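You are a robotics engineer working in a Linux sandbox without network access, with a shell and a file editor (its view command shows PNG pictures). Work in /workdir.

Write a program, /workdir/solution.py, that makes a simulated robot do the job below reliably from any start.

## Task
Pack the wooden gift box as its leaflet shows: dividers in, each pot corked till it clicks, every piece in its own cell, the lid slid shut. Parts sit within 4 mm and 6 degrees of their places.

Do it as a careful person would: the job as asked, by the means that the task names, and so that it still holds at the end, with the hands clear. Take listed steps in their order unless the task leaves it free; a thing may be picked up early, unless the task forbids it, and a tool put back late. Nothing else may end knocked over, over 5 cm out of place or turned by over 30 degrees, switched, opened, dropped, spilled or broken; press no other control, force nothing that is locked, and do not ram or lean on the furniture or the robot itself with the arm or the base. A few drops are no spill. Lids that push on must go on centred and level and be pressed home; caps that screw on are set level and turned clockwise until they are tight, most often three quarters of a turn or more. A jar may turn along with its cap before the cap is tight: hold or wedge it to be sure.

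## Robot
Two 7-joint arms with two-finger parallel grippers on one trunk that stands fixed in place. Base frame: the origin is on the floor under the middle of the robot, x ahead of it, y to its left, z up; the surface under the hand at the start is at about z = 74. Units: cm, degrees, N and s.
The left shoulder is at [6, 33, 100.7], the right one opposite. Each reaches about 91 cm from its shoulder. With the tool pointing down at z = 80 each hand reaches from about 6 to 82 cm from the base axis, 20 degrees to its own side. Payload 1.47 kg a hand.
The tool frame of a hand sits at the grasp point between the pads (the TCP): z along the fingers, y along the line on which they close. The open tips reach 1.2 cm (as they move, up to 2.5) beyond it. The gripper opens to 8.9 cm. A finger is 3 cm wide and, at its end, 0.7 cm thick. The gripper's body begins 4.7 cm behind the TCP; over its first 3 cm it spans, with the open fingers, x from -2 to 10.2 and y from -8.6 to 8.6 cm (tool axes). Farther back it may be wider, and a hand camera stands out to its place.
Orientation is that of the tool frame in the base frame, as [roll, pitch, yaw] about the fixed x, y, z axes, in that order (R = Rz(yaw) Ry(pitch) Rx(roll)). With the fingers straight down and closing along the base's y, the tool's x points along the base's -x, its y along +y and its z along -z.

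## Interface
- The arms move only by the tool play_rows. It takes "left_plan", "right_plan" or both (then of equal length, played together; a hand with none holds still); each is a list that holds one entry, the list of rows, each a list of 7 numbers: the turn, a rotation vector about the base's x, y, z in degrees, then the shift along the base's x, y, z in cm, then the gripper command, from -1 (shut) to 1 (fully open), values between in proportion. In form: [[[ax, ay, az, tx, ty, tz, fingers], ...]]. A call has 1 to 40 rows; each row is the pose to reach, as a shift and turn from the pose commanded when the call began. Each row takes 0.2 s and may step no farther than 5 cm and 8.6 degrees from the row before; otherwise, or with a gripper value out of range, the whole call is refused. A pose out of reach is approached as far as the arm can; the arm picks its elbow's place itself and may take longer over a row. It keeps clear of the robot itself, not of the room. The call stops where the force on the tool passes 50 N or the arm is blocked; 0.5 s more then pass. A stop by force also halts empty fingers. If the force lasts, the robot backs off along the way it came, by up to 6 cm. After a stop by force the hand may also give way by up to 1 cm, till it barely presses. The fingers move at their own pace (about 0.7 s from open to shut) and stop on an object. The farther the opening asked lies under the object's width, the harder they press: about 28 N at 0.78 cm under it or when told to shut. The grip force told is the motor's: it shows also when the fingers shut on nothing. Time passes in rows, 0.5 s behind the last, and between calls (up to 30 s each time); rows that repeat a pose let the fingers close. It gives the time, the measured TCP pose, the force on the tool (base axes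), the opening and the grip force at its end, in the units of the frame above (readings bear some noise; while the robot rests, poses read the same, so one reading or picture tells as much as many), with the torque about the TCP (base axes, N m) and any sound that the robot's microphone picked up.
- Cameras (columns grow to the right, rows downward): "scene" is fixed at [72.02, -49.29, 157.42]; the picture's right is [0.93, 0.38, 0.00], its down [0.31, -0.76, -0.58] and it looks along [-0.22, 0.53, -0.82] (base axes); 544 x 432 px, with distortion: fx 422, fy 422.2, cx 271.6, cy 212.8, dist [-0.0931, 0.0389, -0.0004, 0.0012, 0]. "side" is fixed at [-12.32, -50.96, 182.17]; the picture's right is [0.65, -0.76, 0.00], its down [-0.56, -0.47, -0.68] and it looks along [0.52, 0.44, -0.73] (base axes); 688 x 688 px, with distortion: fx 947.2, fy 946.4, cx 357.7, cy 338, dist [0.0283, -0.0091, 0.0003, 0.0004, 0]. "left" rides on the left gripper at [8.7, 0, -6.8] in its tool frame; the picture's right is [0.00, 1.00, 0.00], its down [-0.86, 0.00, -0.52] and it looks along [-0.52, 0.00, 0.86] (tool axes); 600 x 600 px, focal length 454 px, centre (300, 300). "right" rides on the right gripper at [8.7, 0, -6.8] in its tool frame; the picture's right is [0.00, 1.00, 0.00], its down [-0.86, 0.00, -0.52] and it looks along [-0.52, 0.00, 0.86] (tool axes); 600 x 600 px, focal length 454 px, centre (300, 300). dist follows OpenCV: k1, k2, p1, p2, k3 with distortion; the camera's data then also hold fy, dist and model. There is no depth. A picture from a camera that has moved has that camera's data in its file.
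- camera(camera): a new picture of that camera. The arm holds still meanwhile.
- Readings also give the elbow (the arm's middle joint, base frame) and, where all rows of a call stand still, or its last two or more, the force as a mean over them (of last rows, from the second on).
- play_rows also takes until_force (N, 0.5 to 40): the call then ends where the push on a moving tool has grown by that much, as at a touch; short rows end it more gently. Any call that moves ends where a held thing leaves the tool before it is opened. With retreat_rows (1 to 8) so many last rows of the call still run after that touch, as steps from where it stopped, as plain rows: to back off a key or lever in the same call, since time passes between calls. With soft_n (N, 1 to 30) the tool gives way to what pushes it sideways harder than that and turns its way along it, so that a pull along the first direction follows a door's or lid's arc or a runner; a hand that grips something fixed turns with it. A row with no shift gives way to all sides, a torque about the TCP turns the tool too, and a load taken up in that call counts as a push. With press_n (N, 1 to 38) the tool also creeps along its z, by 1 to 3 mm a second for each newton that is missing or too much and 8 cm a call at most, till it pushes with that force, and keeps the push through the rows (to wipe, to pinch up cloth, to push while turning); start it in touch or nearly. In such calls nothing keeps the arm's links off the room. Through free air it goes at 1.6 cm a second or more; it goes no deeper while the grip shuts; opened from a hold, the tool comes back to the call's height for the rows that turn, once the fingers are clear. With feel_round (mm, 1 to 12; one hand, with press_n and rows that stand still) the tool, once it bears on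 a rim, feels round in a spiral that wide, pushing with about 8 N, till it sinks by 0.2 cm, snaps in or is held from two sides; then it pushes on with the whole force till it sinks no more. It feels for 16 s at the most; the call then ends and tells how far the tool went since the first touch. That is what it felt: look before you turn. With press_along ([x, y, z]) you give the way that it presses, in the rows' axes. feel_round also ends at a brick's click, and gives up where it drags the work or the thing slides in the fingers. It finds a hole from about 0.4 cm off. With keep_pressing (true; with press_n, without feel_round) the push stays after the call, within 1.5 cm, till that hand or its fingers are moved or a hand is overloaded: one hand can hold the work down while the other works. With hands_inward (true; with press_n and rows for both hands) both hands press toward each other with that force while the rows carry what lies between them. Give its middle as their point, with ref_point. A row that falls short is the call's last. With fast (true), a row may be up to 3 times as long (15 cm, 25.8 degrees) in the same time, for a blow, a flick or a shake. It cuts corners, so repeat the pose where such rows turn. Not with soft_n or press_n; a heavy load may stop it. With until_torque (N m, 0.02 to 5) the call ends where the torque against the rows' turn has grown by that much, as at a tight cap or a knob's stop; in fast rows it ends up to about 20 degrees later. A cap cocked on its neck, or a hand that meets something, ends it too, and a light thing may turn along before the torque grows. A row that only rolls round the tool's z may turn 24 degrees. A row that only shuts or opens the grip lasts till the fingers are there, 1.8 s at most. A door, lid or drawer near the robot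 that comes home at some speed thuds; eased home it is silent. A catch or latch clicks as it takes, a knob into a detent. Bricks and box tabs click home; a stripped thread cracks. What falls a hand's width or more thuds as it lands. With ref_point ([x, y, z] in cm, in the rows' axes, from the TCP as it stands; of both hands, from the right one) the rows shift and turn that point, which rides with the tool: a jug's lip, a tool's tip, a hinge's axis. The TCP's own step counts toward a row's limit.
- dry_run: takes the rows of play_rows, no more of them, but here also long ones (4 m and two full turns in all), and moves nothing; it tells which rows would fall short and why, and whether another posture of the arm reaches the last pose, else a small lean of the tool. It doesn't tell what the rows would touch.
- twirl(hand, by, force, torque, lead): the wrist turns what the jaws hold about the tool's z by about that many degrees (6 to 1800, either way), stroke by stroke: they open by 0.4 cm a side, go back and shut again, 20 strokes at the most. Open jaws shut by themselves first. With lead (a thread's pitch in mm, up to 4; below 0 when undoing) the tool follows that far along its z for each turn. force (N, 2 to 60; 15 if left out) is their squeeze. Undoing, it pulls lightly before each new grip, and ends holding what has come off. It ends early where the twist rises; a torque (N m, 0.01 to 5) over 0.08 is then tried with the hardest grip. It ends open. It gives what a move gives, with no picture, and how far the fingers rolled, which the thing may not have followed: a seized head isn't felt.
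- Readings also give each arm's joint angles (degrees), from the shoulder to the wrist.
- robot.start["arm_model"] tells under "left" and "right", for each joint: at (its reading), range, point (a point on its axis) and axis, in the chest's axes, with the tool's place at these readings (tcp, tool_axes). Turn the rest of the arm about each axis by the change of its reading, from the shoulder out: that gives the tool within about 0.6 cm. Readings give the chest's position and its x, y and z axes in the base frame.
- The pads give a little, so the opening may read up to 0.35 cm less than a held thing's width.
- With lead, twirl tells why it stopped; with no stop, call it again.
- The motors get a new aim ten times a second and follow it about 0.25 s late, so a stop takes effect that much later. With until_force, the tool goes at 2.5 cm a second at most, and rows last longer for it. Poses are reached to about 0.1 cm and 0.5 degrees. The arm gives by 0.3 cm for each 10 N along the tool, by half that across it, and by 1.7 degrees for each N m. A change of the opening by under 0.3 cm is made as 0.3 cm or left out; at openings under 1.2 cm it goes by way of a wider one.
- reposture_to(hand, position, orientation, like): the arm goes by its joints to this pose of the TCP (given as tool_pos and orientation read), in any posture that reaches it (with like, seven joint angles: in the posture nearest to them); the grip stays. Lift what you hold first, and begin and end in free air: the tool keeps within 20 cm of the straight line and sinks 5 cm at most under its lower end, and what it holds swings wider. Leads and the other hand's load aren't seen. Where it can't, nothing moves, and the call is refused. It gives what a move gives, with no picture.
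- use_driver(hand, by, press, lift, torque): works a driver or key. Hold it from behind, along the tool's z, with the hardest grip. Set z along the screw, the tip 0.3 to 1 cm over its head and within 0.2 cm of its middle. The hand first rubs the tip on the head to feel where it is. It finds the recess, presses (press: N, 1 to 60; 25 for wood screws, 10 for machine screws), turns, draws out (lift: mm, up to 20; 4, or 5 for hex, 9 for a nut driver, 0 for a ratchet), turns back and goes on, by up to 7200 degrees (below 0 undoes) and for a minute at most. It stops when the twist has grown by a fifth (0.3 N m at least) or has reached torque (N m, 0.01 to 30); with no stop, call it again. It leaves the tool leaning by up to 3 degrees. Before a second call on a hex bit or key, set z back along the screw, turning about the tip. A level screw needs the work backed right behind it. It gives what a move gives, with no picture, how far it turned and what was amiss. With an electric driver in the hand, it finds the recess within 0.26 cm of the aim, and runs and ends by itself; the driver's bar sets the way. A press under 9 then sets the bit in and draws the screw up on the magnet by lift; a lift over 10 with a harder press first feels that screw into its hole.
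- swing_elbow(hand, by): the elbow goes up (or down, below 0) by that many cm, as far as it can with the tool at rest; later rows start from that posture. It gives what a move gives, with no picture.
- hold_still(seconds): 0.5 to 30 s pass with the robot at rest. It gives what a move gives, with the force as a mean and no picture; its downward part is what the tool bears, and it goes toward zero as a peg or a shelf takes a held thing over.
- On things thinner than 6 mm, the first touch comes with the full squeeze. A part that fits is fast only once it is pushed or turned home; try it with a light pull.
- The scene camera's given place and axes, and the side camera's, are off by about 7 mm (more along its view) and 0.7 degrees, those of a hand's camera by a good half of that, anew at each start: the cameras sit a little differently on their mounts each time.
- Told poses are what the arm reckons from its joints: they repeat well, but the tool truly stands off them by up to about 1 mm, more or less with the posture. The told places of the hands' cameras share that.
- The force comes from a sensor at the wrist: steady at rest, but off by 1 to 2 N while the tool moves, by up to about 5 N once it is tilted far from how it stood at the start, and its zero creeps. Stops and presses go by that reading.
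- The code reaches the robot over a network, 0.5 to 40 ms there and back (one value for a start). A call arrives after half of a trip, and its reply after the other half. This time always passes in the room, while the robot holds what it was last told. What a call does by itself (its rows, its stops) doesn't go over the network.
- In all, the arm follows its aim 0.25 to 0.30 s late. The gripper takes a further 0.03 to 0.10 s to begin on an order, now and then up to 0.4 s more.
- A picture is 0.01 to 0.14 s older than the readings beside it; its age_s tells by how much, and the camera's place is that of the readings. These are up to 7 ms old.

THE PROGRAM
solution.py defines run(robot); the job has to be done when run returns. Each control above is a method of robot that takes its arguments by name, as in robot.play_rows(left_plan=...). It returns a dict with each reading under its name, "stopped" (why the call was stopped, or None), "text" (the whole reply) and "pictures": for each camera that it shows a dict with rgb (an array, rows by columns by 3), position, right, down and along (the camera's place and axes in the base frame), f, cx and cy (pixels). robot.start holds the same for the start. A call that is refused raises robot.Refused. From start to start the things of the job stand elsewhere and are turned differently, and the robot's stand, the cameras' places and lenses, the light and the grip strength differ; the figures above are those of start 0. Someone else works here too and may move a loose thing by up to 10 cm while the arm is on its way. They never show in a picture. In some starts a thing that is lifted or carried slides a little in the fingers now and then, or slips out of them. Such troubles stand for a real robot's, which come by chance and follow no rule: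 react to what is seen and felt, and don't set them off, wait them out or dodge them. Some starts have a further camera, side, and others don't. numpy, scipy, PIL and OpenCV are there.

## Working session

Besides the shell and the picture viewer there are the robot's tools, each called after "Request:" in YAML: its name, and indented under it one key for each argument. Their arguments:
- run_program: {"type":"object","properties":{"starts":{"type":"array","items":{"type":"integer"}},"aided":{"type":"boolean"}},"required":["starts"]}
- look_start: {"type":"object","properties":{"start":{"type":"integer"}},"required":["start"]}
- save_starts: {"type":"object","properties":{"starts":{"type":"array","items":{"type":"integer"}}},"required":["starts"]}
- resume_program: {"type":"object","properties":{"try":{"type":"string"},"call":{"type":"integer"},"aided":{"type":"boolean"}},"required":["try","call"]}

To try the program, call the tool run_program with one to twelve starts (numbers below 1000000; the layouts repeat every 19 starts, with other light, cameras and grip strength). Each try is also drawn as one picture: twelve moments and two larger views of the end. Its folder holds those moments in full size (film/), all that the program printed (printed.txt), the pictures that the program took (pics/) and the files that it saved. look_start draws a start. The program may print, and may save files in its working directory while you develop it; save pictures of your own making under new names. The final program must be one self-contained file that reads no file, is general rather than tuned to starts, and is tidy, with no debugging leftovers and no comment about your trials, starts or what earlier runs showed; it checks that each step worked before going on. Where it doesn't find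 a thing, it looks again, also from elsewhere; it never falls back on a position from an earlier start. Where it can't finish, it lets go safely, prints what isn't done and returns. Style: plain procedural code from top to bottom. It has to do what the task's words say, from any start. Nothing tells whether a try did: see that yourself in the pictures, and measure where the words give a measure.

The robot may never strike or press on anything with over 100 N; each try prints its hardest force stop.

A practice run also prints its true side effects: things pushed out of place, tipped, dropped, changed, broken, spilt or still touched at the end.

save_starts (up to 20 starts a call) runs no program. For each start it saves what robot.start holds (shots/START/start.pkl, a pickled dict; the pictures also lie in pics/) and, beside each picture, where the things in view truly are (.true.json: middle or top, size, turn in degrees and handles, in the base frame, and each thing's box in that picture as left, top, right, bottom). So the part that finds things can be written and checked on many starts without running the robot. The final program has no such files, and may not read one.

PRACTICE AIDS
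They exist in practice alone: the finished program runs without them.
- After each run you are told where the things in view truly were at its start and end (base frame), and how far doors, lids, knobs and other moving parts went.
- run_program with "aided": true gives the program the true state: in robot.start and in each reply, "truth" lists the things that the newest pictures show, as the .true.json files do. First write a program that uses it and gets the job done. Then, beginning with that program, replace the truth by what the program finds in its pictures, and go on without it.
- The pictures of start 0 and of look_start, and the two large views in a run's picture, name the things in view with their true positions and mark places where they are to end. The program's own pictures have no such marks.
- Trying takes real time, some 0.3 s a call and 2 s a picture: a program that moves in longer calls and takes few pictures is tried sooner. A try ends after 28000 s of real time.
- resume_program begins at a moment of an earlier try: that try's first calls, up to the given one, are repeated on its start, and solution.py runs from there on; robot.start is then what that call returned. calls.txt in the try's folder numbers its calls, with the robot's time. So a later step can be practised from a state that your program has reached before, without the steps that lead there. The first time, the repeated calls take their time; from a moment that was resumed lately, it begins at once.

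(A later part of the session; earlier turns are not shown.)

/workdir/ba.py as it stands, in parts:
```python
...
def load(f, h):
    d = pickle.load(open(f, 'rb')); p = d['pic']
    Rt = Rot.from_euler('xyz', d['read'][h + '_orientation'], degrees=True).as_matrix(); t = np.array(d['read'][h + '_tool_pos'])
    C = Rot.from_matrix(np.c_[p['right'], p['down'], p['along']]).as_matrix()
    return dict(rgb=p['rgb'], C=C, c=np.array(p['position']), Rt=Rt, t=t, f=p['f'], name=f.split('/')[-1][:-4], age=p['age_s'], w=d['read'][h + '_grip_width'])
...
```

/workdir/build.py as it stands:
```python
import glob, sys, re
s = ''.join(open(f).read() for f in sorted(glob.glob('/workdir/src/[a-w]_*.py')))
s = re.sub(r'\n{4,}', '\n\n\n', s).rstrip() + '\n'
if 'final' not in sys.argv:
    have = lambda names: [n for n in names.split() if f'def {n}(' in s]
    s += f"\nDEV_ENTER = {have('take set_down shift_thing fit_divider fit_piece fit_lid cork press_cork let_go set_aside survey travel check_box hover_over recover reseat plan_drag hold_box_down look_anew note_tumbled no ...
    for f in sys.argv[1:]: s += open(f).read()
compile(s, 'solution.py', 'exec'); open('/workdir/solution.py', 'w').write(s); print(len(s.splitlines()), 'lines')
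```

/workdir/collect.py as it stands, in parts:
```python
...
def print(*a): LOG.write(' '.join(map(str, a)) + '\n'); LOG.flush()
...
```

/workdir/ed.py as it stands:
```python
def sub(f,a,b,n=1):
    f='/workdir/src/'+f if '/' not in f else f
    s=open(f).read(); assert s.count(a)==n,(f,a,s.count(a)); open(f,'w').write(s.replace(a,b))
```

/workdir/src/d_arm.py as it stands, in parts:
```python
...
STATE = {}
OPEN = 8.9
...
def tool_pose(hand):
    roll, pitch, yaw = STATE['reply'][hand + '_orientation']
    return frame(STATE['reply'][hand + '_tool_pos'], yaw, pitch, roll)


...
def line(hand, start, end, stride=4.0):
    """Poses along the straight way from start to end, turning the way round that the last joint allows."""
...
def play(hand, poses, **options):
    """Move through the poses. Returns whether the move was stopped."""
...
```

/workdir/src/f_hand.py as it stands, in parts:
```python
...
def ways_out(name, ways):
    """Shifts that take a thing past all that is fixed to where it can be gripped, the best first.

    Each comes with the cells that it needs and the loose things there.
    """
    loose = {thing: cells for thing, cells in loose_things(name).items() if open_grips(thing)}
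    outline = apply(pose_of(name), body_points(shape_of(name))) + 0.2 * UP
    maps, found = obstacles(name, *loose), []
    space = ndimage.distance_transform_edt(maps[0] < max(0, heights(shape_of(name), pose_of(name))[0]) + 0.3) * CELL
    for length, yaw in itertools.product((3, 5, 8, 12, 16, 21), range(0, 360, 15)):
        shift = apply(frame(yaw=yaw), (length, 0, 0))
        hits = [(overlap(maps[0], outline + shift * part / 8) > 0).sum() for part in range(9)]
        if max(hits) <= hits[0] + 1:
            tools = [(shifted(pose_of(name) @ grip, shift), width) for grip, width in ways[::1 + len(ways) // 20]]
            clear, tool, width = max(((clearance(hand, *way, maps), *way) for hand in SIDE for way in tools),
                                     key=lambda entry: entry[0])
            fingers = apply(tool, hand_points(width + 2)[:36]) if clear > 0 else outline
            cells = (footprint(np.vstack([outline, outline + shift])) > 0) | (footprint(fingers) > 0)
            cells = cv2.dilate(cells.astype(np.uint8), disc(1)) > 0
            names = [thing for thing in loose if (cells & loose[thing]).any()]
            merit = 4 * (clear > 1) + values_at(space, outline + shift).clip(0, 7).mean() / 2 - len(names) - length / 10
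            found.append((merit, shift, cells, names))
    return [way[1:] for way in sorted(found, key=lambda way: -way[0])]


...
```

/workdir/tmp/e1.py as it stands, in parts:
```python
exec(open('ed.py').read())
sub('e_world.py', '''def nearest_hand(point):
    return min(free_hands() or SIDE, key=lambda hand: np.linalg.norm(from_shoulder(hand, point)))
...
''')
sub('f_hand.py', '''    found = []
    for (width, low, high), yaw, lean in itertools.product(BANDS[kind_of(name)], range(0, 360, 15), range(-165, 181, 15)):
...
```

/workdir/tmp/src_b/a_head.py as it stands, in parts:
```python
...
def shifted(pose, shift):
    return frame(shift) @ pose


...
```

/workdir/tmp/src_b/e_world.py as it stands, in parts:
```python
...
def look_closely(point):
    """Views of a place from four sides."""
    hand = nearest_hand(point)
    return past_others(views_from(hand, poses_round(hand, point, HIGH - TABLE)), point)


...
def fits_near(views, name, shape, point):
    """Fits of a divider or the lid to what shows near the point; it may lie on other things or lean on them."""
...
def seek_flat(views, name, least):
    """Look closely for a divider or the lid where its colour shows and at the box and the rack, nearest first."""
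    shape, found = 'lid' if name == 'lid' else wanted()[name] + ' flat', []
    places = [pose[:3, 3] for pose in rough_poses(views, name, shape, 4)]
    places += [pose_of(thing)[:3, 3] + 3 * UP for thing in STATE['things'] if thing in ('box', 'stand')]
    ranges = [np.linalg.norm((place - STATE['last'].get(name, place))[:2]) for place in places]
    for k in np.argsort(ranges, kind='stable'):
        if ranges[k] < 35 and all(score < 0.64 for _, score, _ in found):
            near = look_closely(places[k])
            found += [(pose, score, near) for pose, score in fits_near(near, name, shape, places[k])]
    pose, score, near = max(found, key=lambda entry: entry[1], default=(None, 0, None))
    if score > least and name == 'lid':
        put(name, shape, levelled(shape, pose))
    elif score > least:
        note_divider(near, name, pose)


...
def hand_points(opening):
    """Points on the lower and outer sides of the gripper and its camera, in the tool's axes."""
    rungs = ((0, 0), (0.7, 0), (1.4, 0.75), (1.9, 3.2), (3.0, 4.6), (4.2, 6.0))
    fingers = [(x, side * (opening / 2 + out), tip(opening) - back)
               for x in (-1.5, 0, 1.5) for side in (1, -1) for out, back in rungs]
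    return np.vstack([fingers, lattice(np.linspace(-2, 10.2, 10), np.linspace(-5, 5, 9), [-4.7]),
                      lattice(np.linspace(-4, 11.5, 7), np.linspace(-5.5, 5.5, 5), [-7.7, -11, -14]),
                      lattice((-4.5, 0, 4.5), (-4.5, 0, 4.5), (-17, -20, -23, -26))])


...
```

```bash
cd /workdir && grep -n -E "TROUBLE|right_divider|draw_clear|  take |set_aside|THINGS|seek_flat" runs/033_start345/log.txt | sed -e 's/  */ /g' -e 's/THINGS.*\(MISSING.*\)/\1/' | cut -c1-150 | head -50; du -sh runs/033_start345
```

```text
31: 713.7 seek_flat . long divider 0.52
218:1070.0 seek_flat . long divider 0.52
391:1384.4 seek_flat . long divider 0.42
558:1731.6 MISSING ['long divider', 'cork 1']
559:1731.6 draw_clear purple pot .
561:1731.6 take left cork 2 [0.00 1.29 3.13 y90.0 t32.0] 2.74
577:1761.4 TROUBLE the fingers met something on the way down to the cork 2
609:1792.3 seek_flat . long divider 0.52
861:2283.4 seek_flat . long divider 0.52
1064:2692.2 seek_flat . long divider 0.42
1230:3043.3 MISSING ['long divider', 'cork 2']
1242:3043.3 take left purple pot [-1.29 0.00 3.20 y-180.0 t60.0] 4.40
1250:3066.8 TROUBLE the fingers met something on the way down to the purple pot
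1282:3098.2 seek_flat . long divider 0.52
1481:3474.7 seek_flat . long divider 0.52
1666:3818.8 seek_flat . long divider 0.42
1832:4179.5 MISSING ['long divider', 'cork 2']
1833:4179.5 draw_clear purple pot .
1835:4179.5 take left cork 1 [-0.64 1.11 3.13 y-240.0 t32.0] 2.74
1852:4210.9 TROUBLE the fingers met something on the way down to the cork 1
1884:4242.4 seek_flat . long divider 0.52
2100:4684.9 seek_flat . long divider 0.52
2288:5063.8 seek_flat . long divider 0.42
2454:5418.8 MISSING ['long divider', 'cork 2']
2466:5418.8 take left purple pot [-1.25 0.33 3.20 y-195.0 t60.0] 4.40
2531:5527.6 seek_flat . long divider 0.52
2734:5950.0 seek_flat . long divider 0.52
2937:6342.8 seek_flat . long divider 0.42
3103:6684.4 MISSING ['long divider', 'cork 2']
3134:6722.1 seek_flat . long divider 0.52
3307:7028.6 seek_flat . long divider 0.52
3480:7319.1 seek_flat . long divider 0.42
3646:7657.1 MISSING ['long divider', 'cork 2']
3677:7695.9 seek_flat . long divider 0.52
3865:8065.5 seek_flat . long divider 0.52
4053:8431.6 seek_flat . long divider 0.42
4219:8777.1 MISSING ['long divider', 'cork 2']
985M	runs/033_start345
```

```bash
cd /workdir && sed -n '1,8p;28,60p' runs/033_start345/log.txt | sed -e 's/  */ /g' -e 's/ j \[[^]]*\]//' | cut -c1-190; python3 -c "
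import pickle; s=pickle.load(open('runs/032_start345/s025.pkl','rb')); print(s['held'].keys(), s['last'], s['reply']['time'])"; grep -n TUMBLED runs/033_start345/log.txt | grep "long div" | sed -e 's/  */ /g' | cut -c1-170 | awk 'NR%6==1' | head -20
```

```text
 682.9 look_anew
 682.9 survey
 685.3 . 1 repo r [29.97 -50.01 104.05 y-75.1 t0.3] w 8.88 F [-0.3, 0.4, 0.3] M [-0.08, -0.03, 0.03] 
 688.3 . 2 repo l [41.00 31.94 106.95 y-180.1 t30.9] w 0.0 F [0.4, -0.3, 0.9] M [0.03, 0.12, -0.01] 
 689.6 . 3 play l 1 [40.97 31.97 106.98 y-180.1 t30.9] w 8.88 F [0.0, -0.1, 1.4] M [0.01, 0.1, -0.01] 
 689.6 pic 1 left
 691.8 . 5 repo l [61.01 31.02 107.01 y-179.8 t31.0] w 8.88 F [0.1, -0.5, 1.3] M [0.05, 0.12, 0.01] 
 692.5 . 6 play l 1 [61.01 31.01 107.03 y-179.8 t31.1] w 8.88 F [0.0, -0.5, 1.1] M [0.05, 0.08, 0.02] 
 713.7 pic 8 right
 713.7 find box (62.0 2.0 -102) 0.94 (62.0 2.0 -102) 0.94
 713.7 find lid (72.6 -25.0 82) 0.88 (72.4 -26.6 -98) 0.73
 713.7 seek_flat . long divider 0.52
 728.2 . 27 repo r [29.99 -49.99 104.00 y-75.2 t0.1] w 8.88 F [-0.6, 0.3, 0.4] M [-0.08, -0.06, 0.03] 
 729.8 . 28 repo l [49.83 53.13 91.04 y54.8 t0.4] w 8.88 F [0.1, -0.8, -0.2] M [0.1, -0.01, 0.01] 
 730.6 . 29 play l 1 [49.82 53.16 91.00 y54.8 t0.2] w 8.88 F [0.2, -1.0, -0.2] M [0.15, 0.01, 0.02] 
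 730.6 pic 9 left
 733.0 . 31 repo l [49.83 53.15 91.02 y-225.1 t0.2] w 8.88 F [-0.1, -0.6, -0.1] M [0.08, -0.03, 0.01] 
 733.7 . 32 play l 1 [49.83 53.16 91.02 y-225.2 t0.2] w 8.88 F [-0.1, -0.6, -0.2] M [0.09, -0.03, 0.01] 
 733.7 pic 10 left
 736.1 . 34 repo l [49.82 53.14 90.99 y-145.3 t0.1] w 8.88 F [0.2, -0.3, -0.4] M [0.05, 0.02, 0.01] 
 736.8 . 35 play l 1 [49.80 53.15 90.99 y-145.3 t0.0] w 8.88 F [0.3, -0.5, -0.4] M [0.06, 0.02, 0.01] 
 736.8 pic 11 left
 739.4 . 37 repo l [49.82 53.11 90.99 y-55.3 t0.0] w 8.88 F [0.3, -0.7, -0.1] M [0.09, 0.03, 0.0] 
 740.1 . 38 play l 1 [49.81 53.13 90.99 y-55.4 t0.0] w 8.88 F [0.0, -0.9, 0.0] M [0.12, -0.01, 0.01] 
 740.1 pic 12 left
 740.1 TUMBLED at [45.6 56. 74.15] score 0.33 tilt 119 c [44.58 58.5 75.76] true mailer right front ear None err [-1.62 8. 1.66]
 740.1 TUMBLED at [52. 62. 75.4] score 0.11 tilt 36 c [50.1 63.2 78.97] true mailer right front ear None err [ 3.9 12.7 4.87]
 740.1 TUMBLED at [55.6 62. 81.65] score 0.18 tilt 161 c [55.64 63.6 81.75] true mailer right front ear None err [ 9.44 13.1 7.65]
 775.8 . 40 repo l [64.58 20.98 90.99 y18.4 t0.2] w 8.88 F [-0.1, -0.7, 0.0] M [0.1, -0.03, 0.01] 
 776.5 . 41 play l 1 [64.57 20.98 90.99 y18.5 t0.2] w 8.88 F [-0.1, -0.7, 0.0] M [0.09, -0.03, 0.01] 
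 776.5 pic 13 left
 778.9 . 43 repo l [64.54 20.94 90.98 y-261.4 t0.1] w 8.88 F [-0.3, -0.6, -0.2] M [0.08, -0.04, 0.0] 
 779.6 . 44 play l 1 [64.58 20.96 90.97 y-261.5 t0.1] w 8.88 F [0.3, -0.5, 0.0] M [0.06, 0.03, 0.01] 
 779.6 pic 14 left
 782.0 . 46 repo l [64.56 20.89 90.99 y-181.7 t0.1] w 8.88 F [0.0, -0.6, -0.1] M [0.07, -0.01, 0.01] 
 782.8 . 47 play l 1 [64.55 20.95 91.00 y-181.8 t0.1] w 8.88 F [0.3, -0.5, -0.3] M [0.06, 0.02, 0.01] 
 782.8 pic 15 left
 785.3 . 49 repo l [64.54 20.99 90.96 y-91.6 t0.1] w 8.88 F [0.1, -0.6, -0.3] M [0.07, 0.0, 0.0] 
 786.1 . 50 play l 1 [64.55 21.00 90.96 y-91.7 t0.1] w 8.88 F [0.0, -0.6, -0.4] M [0.07, -0.01, 0.01] 
 786.1 pic 16 left
 786.1 TUMBLED at [66.52 24.18 76.15] score 0.13 tilt 123 c [68.17 24.68 76.72] true short divider 0 err [1.67 4.18 0.62]
dict_keys(['left']) {'long divider': array([46.15326177, 18.53473412, 74.        ]), 'red pot': array([45.34095577,  7.17580813, 74.        ]), 'green pot': array([48.0834946, 24.2997431, 74.       ]), 'burner': array([54.46242467, 28.78092942, 74.        ]), 'match holder': array([ 45.19660031, -27.20786303,  74.        ]), 'yellow pot': array([ 52.83432946, -22.73905455,  74.        ]), 'purple pot': array([52.99126113,  7.5931631 , 76.37264417]), 'cork 1': array([ 55.97554114, -11.18257741,  74.        ]), 'cork 2': array([49.58990014,  1.66069375, 74.        ]), 'cork 3': array([ 69.73782325, -10.85399858,  74.        ]), 'cork 4': array([ 56.70646524, -28.54623671,  74.        ])} 686.6
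102: 886.5 TUMBLED at [ 60.8 -12.8 74.8] score 0.29 tilt 68 c [ 60.49 -12.8 75.67] true long divider 90 err [ 5.69 -0.2 1.57]
792:2172.6 TUMBLED at [ 48.8 -12. 74.8] score 0.3 tilt 89 c [ 48.22 -12.96 75.22] true long divider 90 err [-6.58 -0.36 1.12]
1412:3355.2 TUMBLED at [ 48.8 -12. 74.8] score 0.28 tilt 89 c [ 48.71 -13. 75.23] true long divider 90 err [-6.09 -0.4 1.13]
2219:4946.0 TUMBLED at [ 48.8 -12. 74.8] score 0.28 tilt 61 c [ 48.25 -12.4 75.18] true long divider 90 err [-6.55 0.2 1.08]
2868:6237.8 TUMBLED at [ 48.8 -12. 74.8] score 0.29 tilt 61 c [ 48.23 -12.39 75.22] true long divider 90 err [-6.57 0.21 1.12]
3601:7579.3 TUMBLED at [ 48.8 -12. 74.8] score 0.3 tilt 61 c [ 48.23 -12.4 75.19] true long divider 90 err [-6.57 0.2 1.09]
4174:8698.1 TUMBLED at [ 48.8 -12. 74.8] score 0.29 tilt 89 c [ 48.74 -13. 75.25] true long divider 90 err [-6.06 -0.4 1.15]
```

View /workdir/runs/033_start345/film.png

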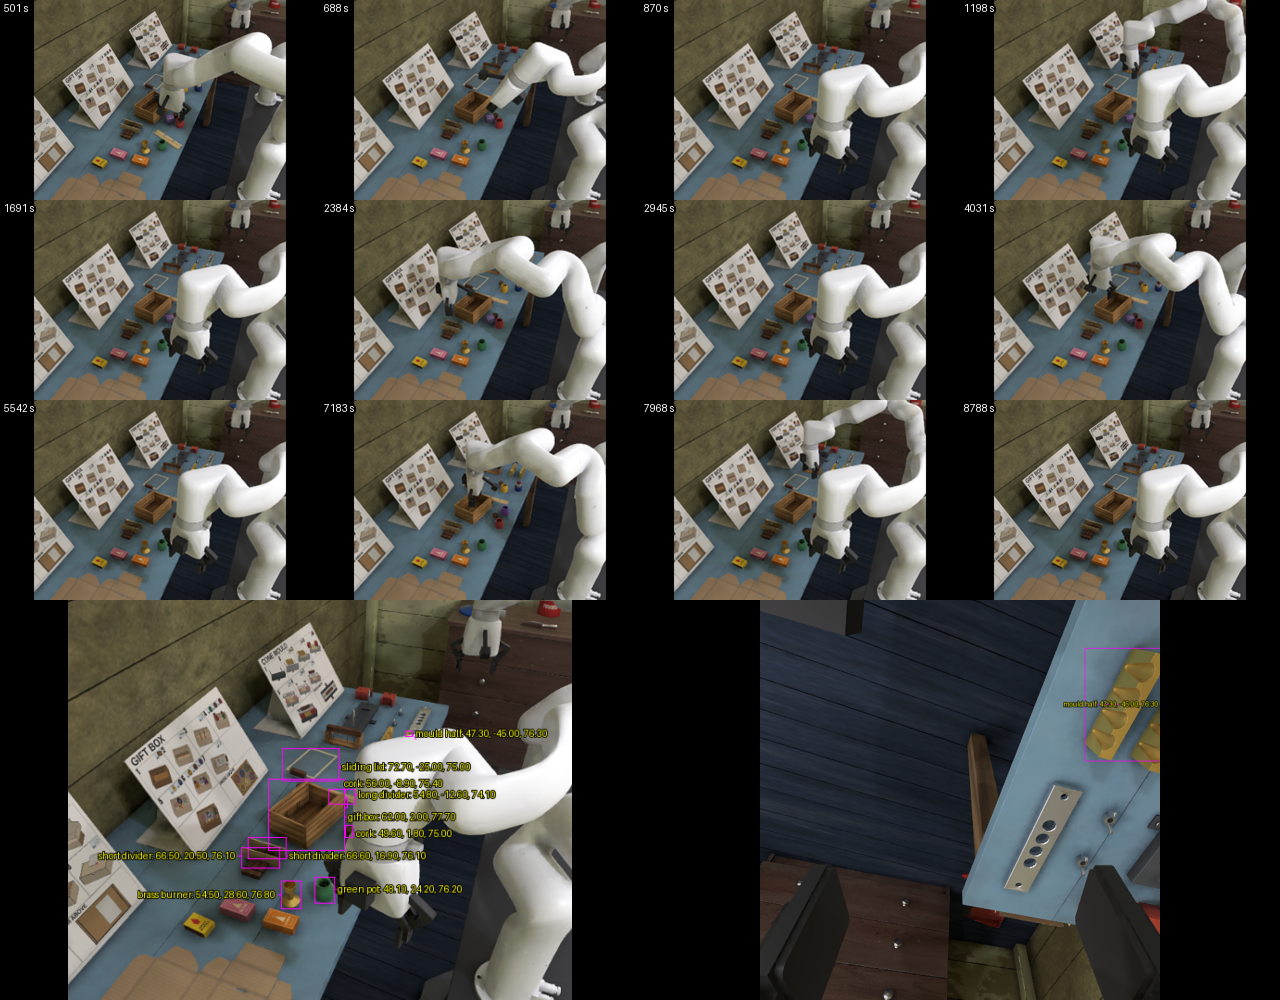

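```bash
cd /workdir; for n in 558 1230 1832 4219; do sed -n ${n}p runs/033_start345/log.txt | sed -e 's/.*lid:[^ ]*//' | cut -c1-330; done; sed -n '561,577p;1242,1250p;1835,1852p' runs/033_start345/log.txt | sed -e 's/  */ /g' -e 's/ j \[[^]]*\]//' -e "s/{'until_force': \([0-9.]*\)}/uf\1/" | cut -c1-170; grep -n TUMBLED runs/033_start345/log.txt | grep "true cork" | sed -e 's/  */ /g' | cut -c1-150 | head -14
```

```text
 green pot:48,24,0.0,t0 burner:54,29,0.0,t0 match holder:45,-27,0.0,t0 yellow pot:53,-23,0.0,t0 purple pot:53,8,2.3,t93 cork 2:50,2,0.0,t0 cork 3:70,-11,0.0,t0 cork 4:57,-29,0.0,t0 red pot:46,8,0.0,t0 MISSING ['long divider', 'cork 1']
 red pot:46,8,0.0,t0 green pot:48,24,0.0,t0 burner:54,29,0.0,t0 match holder:45,-27,0.0,t0 yellow pot:53,-23,0.0,t0 purple pot:53,8,2.3,t93 cork 3:70,-11,0.0,t0 cork 4:57,-29,0.0,t0 cork 1:50,2,0.0,t0 MISSING ['long divider', 'cork 2']
 red pot:46,8,0.0,t0 green pot:48,24,0.0,t0 burner:55,29,0.0,t0 match holder:45,-27,0.0,t0 yellow pot:53,-23,0.0,t0 cork 1:50,2,0.0,t0 cork 3:70,-11,0.0,t0 cork 4:57,-29,0.0,t0 purple pot:53,8,2.4,t93 MISSING ['long divider', 'cork 2']
 red pot:46,8,0.0,t0 green pot:48,24,0.0,t0 burner:54,29,0.0,t0 match holder:45,-27,0.0,t0 yellow pot:53,-23,0.0,t0 purple pot:46,-3,0.0,t0 cork 1:50,2,0.0,t0 cork 3:70,-11,0.0,t0 cork 4:57,-29,0.0,t0 MISSING ['long divider', 'cork 2']
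1731.6 take left cork 2 [0.00 1.29 3.13 y90.0 t32.0] 2.74
1745.7 . 472 play l 1 [49.20 34.74 90.99 y-77.9 t0.1] w 4.77 F [-0.5, -1.3, -0.2] M [0.17, -0.1, 0.01] 
1745.7 hover_over left cork 2 .
1745.7 travel left [49.58 5.13 80.34 y90.0 t32.0]
1750.2 . 473 repo l [49.64 5.14 90.98 y-270.0 t32.0] w 4.77 F [-0.4, -0.7, 0.6] M [0.11, -0.08, 0.05] 
1755.4 . 474 play l 23 uf12 [49.69 5.03 80.62 y89.9 t32.2] w 4.81 F [-0.2, -1.9, 5.0] M [0.1, -0.19, 0.02] 
1756.3 . 475 play l 2 uf12 [49.60 5.06 80.58 y89.8 t32.3] w 4.81 F [0.0, -2.4, 8.3] M [0.13, -0.3, 0.02] 
1757.3 . 476 play l 2 uf12 [49.76 5.10 80.53 y-269.9 t31.7] w 4.85 F [1.3, -2.7, 10.7] M [0.1, -0.33, 0.0] 
1757.3 pic 153 left
1757.3 fit ['cork'] ([49.64 1.86 74.00 y0.0 t0.0] 0.94) moved [0. 0.06 0.02 0. ] err [0.04 0.06 0.04] -147.0
1757.3 check_place . cork 2 -> 0.06
1758.4 . 478 play l 2 uf12 [49.79 5.10 80.49 y90.0 t31.9] w 4.88 F [2.1, -3.2, 13.6] M [0.13, -0.44, 0.01] 
1759.3 . 479 play l 2 uf12 [49.77 5.10 80.49 y90.0 t31.9] w 4.92 F [2.8, -3.5, 15.4] M [0.1, -0.5, -0.01] 
1760.3 . 480 play l 2 uf12 [49.75 5.12 80.50 y-269.8 t32.2] w 4.92 F [3.8, -4.4, 17.8] M [0.08, -0.61, -0.03] 
1761.4 . 481 play l 8 uf6.0 [49.97 4.95 80.43 y-269.5 t32.2] w 4.77 F [-0.5, -1.6, 2.2] M [0.16, -0.11, 0.03] stopped in row 3 (left hand): the force on the tool changed 
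1761.4 feel left [49.64 3.14 77.13 y90.0 t32.0] -> 3.77
1761.4 TROUBLE the fingers met something on the way down to the cork 2
3043.3 take left purple pot [-1.29 0.00 3.20 y-180.0 t60.0] 4.40
3056.9 . 1027 repo r [30.04 -49.95 104.02 y-74.8 t0.1] w 8.88 F [0.2, -0.5, 0.7] M [0.07, 0.01, -0.01] 
3057.9 . 1028 play l 1 [30.01 50.02 104.03 y75.1 t0.2] w 6.36 F [-0.1, -1.1, 0.7] M [0.15, -0.03, 0.01] 
3057.9 travel left [47.88 3.52 82.66 y41.7 t32.6]
3060.7 . 1029 repo l [47.90 3.54 90.94 y42.0 t32.8] w 6.36 F [-0.1, -0.8, 1.2] M [0.02, 0.04, 0.01] 
3064.8 . 1030 play l 18 uf12 [47.86 3.51 82.75 y41.6 t32.1] w 6.36 F [-0.2, -1.0, 1.4] M [0.03, 0.05, 0.03] 
3066.8 . 1031 play l 13 uf6.0 [48.83 4.22 80.86 y41.5 t32.6] w 6.36 F [-0.2, -1.8, 1.9] M [0.09, 0.04, 0.05] stopped in row 7 (left hand): the force on the tool changed 
3066.8 feel left [50.35 5.72 77.49 y41.7 t32.6] -> 3.99
3066.8 TROUBLE the fingers met something on the way down to the purple pot
4179.5 take left cork 1 [-0.64 1.11 3.13 y-240.0 t32.0] 2.74
4196.1 . 1527 repo r [29.94 -49.98 104.03 y-75.0 t0.2] w 8.88 F [0.8, -0.8, 1.6] M [0.11, 0.09, -0.01] 
4197.2 . 1528 play l 1 [29.99 49.97 103.99 y75.1 t0.1] w 4.74 F [0.1, -0.7, 1.1] M [0.09, 0.0, 0.0] 
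4197.2 hover_over left cork 1 .
4197.2 travel left [49.48 5.14 80.34 y-268.2 t32.0]
4199.6 . 1529 repo l [49.51 5.27 90.98 y-268.2 t31.9] w 4.74 F [-0.1, -0.4, 1.5] M [0.15, -0.01, 0.02] 
4204.8 . 1530 play l 23 uf12 [49.52 5.10 80.56 y-268.3 t32.2] w 4.74 F [0.2, -1.3, 4.7] M [0.18, -0.12, 0.01] 
4205.8 . 1531 play l 2 uf12 [49.60 5.01 80.49 y-268.0 t32.2] w 4.77 F [0.6, -2.2, 7.9] M [0.13, -0.2, -0.02] 
4206.7 . 1532 play l 2 uf12 [49.53 5.11 80.51 y-268.3 t32.1] w 4.77 F [0.6, -2.9, 10.0] M [0.17, -0.25, -0.04] 
4206.7 pic 490 left
4206.7 fit ['cork'] ([49.62 1.85 74.00 y-28.2 t0.0] 0.94) moved [0. 0.04 0. 0. ] err [0.02 0.05 0.04] -175.2
4206.7 check_place . cork 1 -> 0.04
4207.8 . 1534 play l 2 uf12 [49.66 5.06 80.44 y-268.3 t32.1] w 4.77 F [1.0, -3.7, 12.3] M [0.15, -0.33, -0.04] 
4208.7 . 1535 play l 2 uf12 [49.58 5.17 80.48 y-268.1 t31.9] w 4.81 F [1.6, -3.7, 13.3] M [0.13, -0.37, -0.03] 
4209.7 . 1536 play l 2 uf12 [49.64 5.17 80.41 y-268.0 t31.9] w 4.85 F [2.6, -3.6, 14.4] M [0.14, -0.36, -0.05] 
4210.9 . 1537 play l 8 uf6.0 [49.85 4.93 80.10 y-267.6 t31.9] w 4.77 F [-0.6, -0.2, 1.5] M [0.14, -0.08, 0.05] stopped in row 3 (left hand): the force on the tool changed
4210.9 feel left [49.58 3.14 77.13 y-268.2 t32.0] -> 3.48
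4210.9 TROUBLE the fingers met something on the way down to the cork 1
696:2031.2 TUMBLED at [ 60.8 -12.8 74.8] score 0.27 tilt 66 c [ 61.34 -12.83 75.6 ] true cork 94 err [ 5.34 -3.93 0.2 ]
730:2071.5 TUMBLED at [49.6 2. 76. ] score 0.97 tilt 1 c [49.6 1.85 75.09] true cork 0 err [0. 0.05 0.09]
1801:4120.4 TUMBLED at [ 60.8 -12.8 74.8] score 0.26 tilt 129 c [ 61.27 -12.93 75.54] true cork 94 err [ 5.27 -4.03 0.14]
1969:4464.2 TUMBLED at [49.6 2. 74.8] score 0.98 tilt 1 c [49.59 1.84 75.08] true cork 0 err [-0.01 0.04 0.08]
2045:4597.0 TUMBLED at [ 60.8 -12.8 74.8] score 0.26 tilt 120 c [ 61.38 -12.93 75.68] true cork 94 err [ 5.38 -4.03 0.28]
2882:6262.9 TUMBLED at [ 60.8 -12.8 74.8] score 0.27 tilt 119 c [ 61.38 -12.95 75.61] true cork 94 err [ 5.38 -4.05 0.21]
3252:6947.4 TUMBLED at [ 60.8 -12.8 74.8] score 0.27 tilt 123 c [ 61.35 -12.94 75.63] true cork 94 err [ 5.35 -4.04 0.23]
4188:8723.7 TUMBLED at [ 60.8 -12.8 74.8] score 0.28 tilt 123 c [ 61.35 -12.92 75.64] true cork 94 err [ 5.35 -4.02 0.24]
```

```bash
cd /workdir && rm -rf runs/033_start345/pics runs/033_start345/film runs/033_start345/v[1-9]*.pkl && python3 - <<'E'
exec(open('/workdir/ed.py').read())
sub('e_world.py', """        if ranges[k] < 35 and all(score < 0.64 for _, score, _ in found):
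            near = look_closely(places[k])
            found += [(pose, score, near) for pose, score in fits_near(near, name, shape, places[k])]
""", """        doubtful = 0.2 * (ranges[k] > 35)
        if all(score < 0.64 - doubtful for _, score, _ in found):
            near = look_closely(places[k])
            found += [(pose, score - doubtful, near) for pose, score in fits_near(near, name, shape, places[k])]
""")
sub('e_world.py', '''    """Look closely for a divider or the lid where its colour shows and at the box and the rack, nearest first."""
''', '''    """Look closely for a divider or the lid where its colour shows and at the box and the rack, nearest first.

    Far from where it was lost, it has to fit better.
    """
''')
sub('e_world.py', """    rungs = ((0, 0), (0.7, 0), (1.4, 0.75), (1.9, 3.2), (3.0, 4.6), (4.2, 6.0))
""", """    rungs = ((0, 0), (0, 2.0), (0, 4.0), (0.7, 0), (1.4, 0.75), (1.9, 3.2), (3.0, 4.6), (4.2, 6.0))
""")
sub('f_hand.py', "hand_points(width + 2)[:36]", "hand_points(width + 2)[:48]")
E
grep -n "hand_points" src/*.py | cut -c1-170
cat > tmp/t_press.py <<'E'
def run(robot):
    STATE.update(robot=robot, reply=robot.start, heard='', opening={'left': 0, 'right': OPEN}, held={})
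    start = tool_pose('left'); way = [start] * 4 + line('left', start, shifted(start, (4.9, -1.4, 0)), 1.1)
    for k in (1, 2):
        print(play('left', way, press_n=7, press_along=[0, 0, -1], until_force=18), STATE['reply']['stopped'], STATE['reply']['left_tool_pos'], STATE['reply']['left_wrist_force'], STATE['reply']['time'])
        start = tool_pose('left'); way = [start] * 4 + line('left', start, shifted(start, (-6, 6, 0)), 1.1)
E
python3 build.py tmp/t_press.py
```

```text
src/e_world.py:403:def hand_points(opening):
src/f_hand.py:57:    points = hand_points(opening_for(width, tool))
src/f_hand.py:107:    points = hand_points(width_of(hand))
src/f_hand.py:255:    if not is_level(rest @ grip) or apply(rest @ grip, hand_points(width))[:, 2].min() < 0.1:
src/f_hand.py:332:            fingers = apply(tool, hand_points(width + 2)[:48]) if clear > 0 else outline
src/g_box.py:57:            and all(room(maps, apply(place, np.vstack([points, apply(grip, hand_points(width))]))) > 3
2140 lines
```

Request:
resume_program:
  try: "030_start349"
  call: 176

```text
start 349: the program ran to its end; ended at 352 s after 2 calls; force stops 0; side effects: gift divider1 is still touched; picture: runs/034_start349/film.png
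truly, at the start (base frame, cm): gift box middle [63.1, -9.3, 77.7], turned -53.0 degrees; long divider middle [61.5, 19.1, 76.1], turned 0.0 degrees; short divider middle [61.5, 15.5, 76.1], turned 0.0 degrees; short divider middle [61.5, 11.9, 76.1], turned 0.0 degrees; red pot middle [47.7, -0.9, 76.2], turned -59.0 degrees; green pot middle [41.9, 11.1, 76.2], turned -77.0 degrees; purple pot middle [36.9, -11.9, 76.2], turned 1.0 degrees; yellow pot middle [46.4, -10.6, 76.2], turned 37.0 degrees; brass burner middle [41.0, -35.8, 76.8], turned 82.0 degrees; match holder middle [49.4, -34.3, 76.8], turned -7.0 degrees; sliding lid middle [65.0, -32.2, 75.0], turned 52.0 degrees; cork middle [49.0, 14.9, 75.0], turned -175.0 degrees; cork middle [56.8, 6.2, 75.0], turned 47.0 degrees; cork middle [44.7, -18.6, 75.0], turned -113.0 degrees; cork middle [39.0, -24.2, 75.0], turned 6.0 degrees; sandal packet middle [48.5, 30.5, 75.1], turned -87.0 degrees
truly, at the end (base frame, cm): gift box middle [58.0, -6.1, 77.7], turned -89.0 degrees; long divider middle [58.0, -6.1, 76.3], turned -89.0 degrees; short divider middle [63.6, 8.6, 74.1], turned 1.0 degrees; short divider middle [61.5, 11.9, 76.1], turned 0.0 degrees; red pot middle [47.7, -0.9, 76.2], turned -59.0 degrees; green pot middle [41.9, 11.1, 76.2], turned -77.0 degrees; purple pot middle [36.9, -11.9, 76.2], turned 1.0 degrees; yellow pot middle [46.4, -10.6, 76.2], turned 37.0 degrees; brass burner middle [41.0, -35.8, 76.8], turned 82.0 degrees; match holder middle [49.4, -34.3, 76.8], turned -7.0 degrees; sliding lid middle [65.0, -32.2, 75.0], turned 52.0 degrees; cork middle [49.0, 14.9, 75.0], turned -175.0 degrees; cork middle [51.2, 6.4, 75.0], turned 47.0 degrees; cork middle [44.7, -18.6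, 75.0], turned -113.0 degrees; cork middle [39.0, -24.2, 75.0], turned 6.0 degrees; rose packet middle [59.0, 31.0, 75.1], turned -90.0 degrees
truly, parts that move: mailer right front ear turns from 90 (shut) to 0 (open) degrees: -0 at the start, -0 to -0 on the way, -0 at the end
False None [67.35, 6.49, 76.69] [-2.9, 0.9, 6.6] 348.8
True stopped in row 10 (left hand): the force on the tool changed by as much as was asked; the commanded pose now lies on the row's line, as far along as the tool got [64.55, 9.44, 76.75] [0.6, 0.5, -0.5] 352.4
```

```bash
cd /workdir && cat tmp/flip.py | head -40; (timeout 550 python3 tmp/flip.py 2 2>&1 | tail -5 | cut -c1-200)
```

```text
exec(open('/workdir/dev.py').read())
import collections, copy
rng = np.random.default_rng(int(sys.argv[1])); C = collections.Counter()
for f in sorted(glob.glob('/workdir/runs/02[23]_start3*/s016.pkl'))[int(sys.argv[1]) % 2::2]:
    S = pickle.load(open(f, 'rb'))
    for name in [f'cork {rng.integers(1,5)}', str(rng.choice(['burner', 'match holder', 'red pot']))]:
        STATE.update(copy.deepcopy(S)); STATE.update(refused=[], missed=None)
        if name == 'red pot': STATE['things'][name]['shape'] = 'red corked'
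        sh = shape_of(name); p = frame(pose_of(name)[:3, 3], rng.uniform(0, 360), 180 if 'cork' in name else 90) @ frame(-middle_of(sh)); STATE['things'][name]['pose'] = shifted(p, -heights(sh, p)[0] * UP)
        seq = []; t = time.time()
        for _ in range(5):
            if tilt(pose_of(name)) < 1: break
            plan = plan_turn(name)
            if not plan: seq.append('none'); break
            STATE['things'][name]['pose'] = plan[3]; seq.append(round(tilt(plan[3])))
        C[name[:4], tuple(seq)] += 1
        if seq[-1] != 0 or time.time() - t > 20: print(f[-21:], name, seq, round(time.time() - t))
print(C)
Counter({('cork', (90, 0)): 10, ('burn', (0,)): 5, ('matc', (0,)): 4, ('cork', (90, 90, 0)): 1, ('cork', (180, 90, 0)): 1, ('matc', (90, 0)): 1, ('red ', (0,)): 1, ('red ', (90, 0)): 1})
```

```bash
cd /workdir && rm -rf runs/02[4-9]_*/pics runs/02[4-9]_*/film runs/03[0-2]_*/pics runs/03[0-2]_*/film; python3 build.py && grep -c INJECT solution.py
```

```text
2134 lines
0
```

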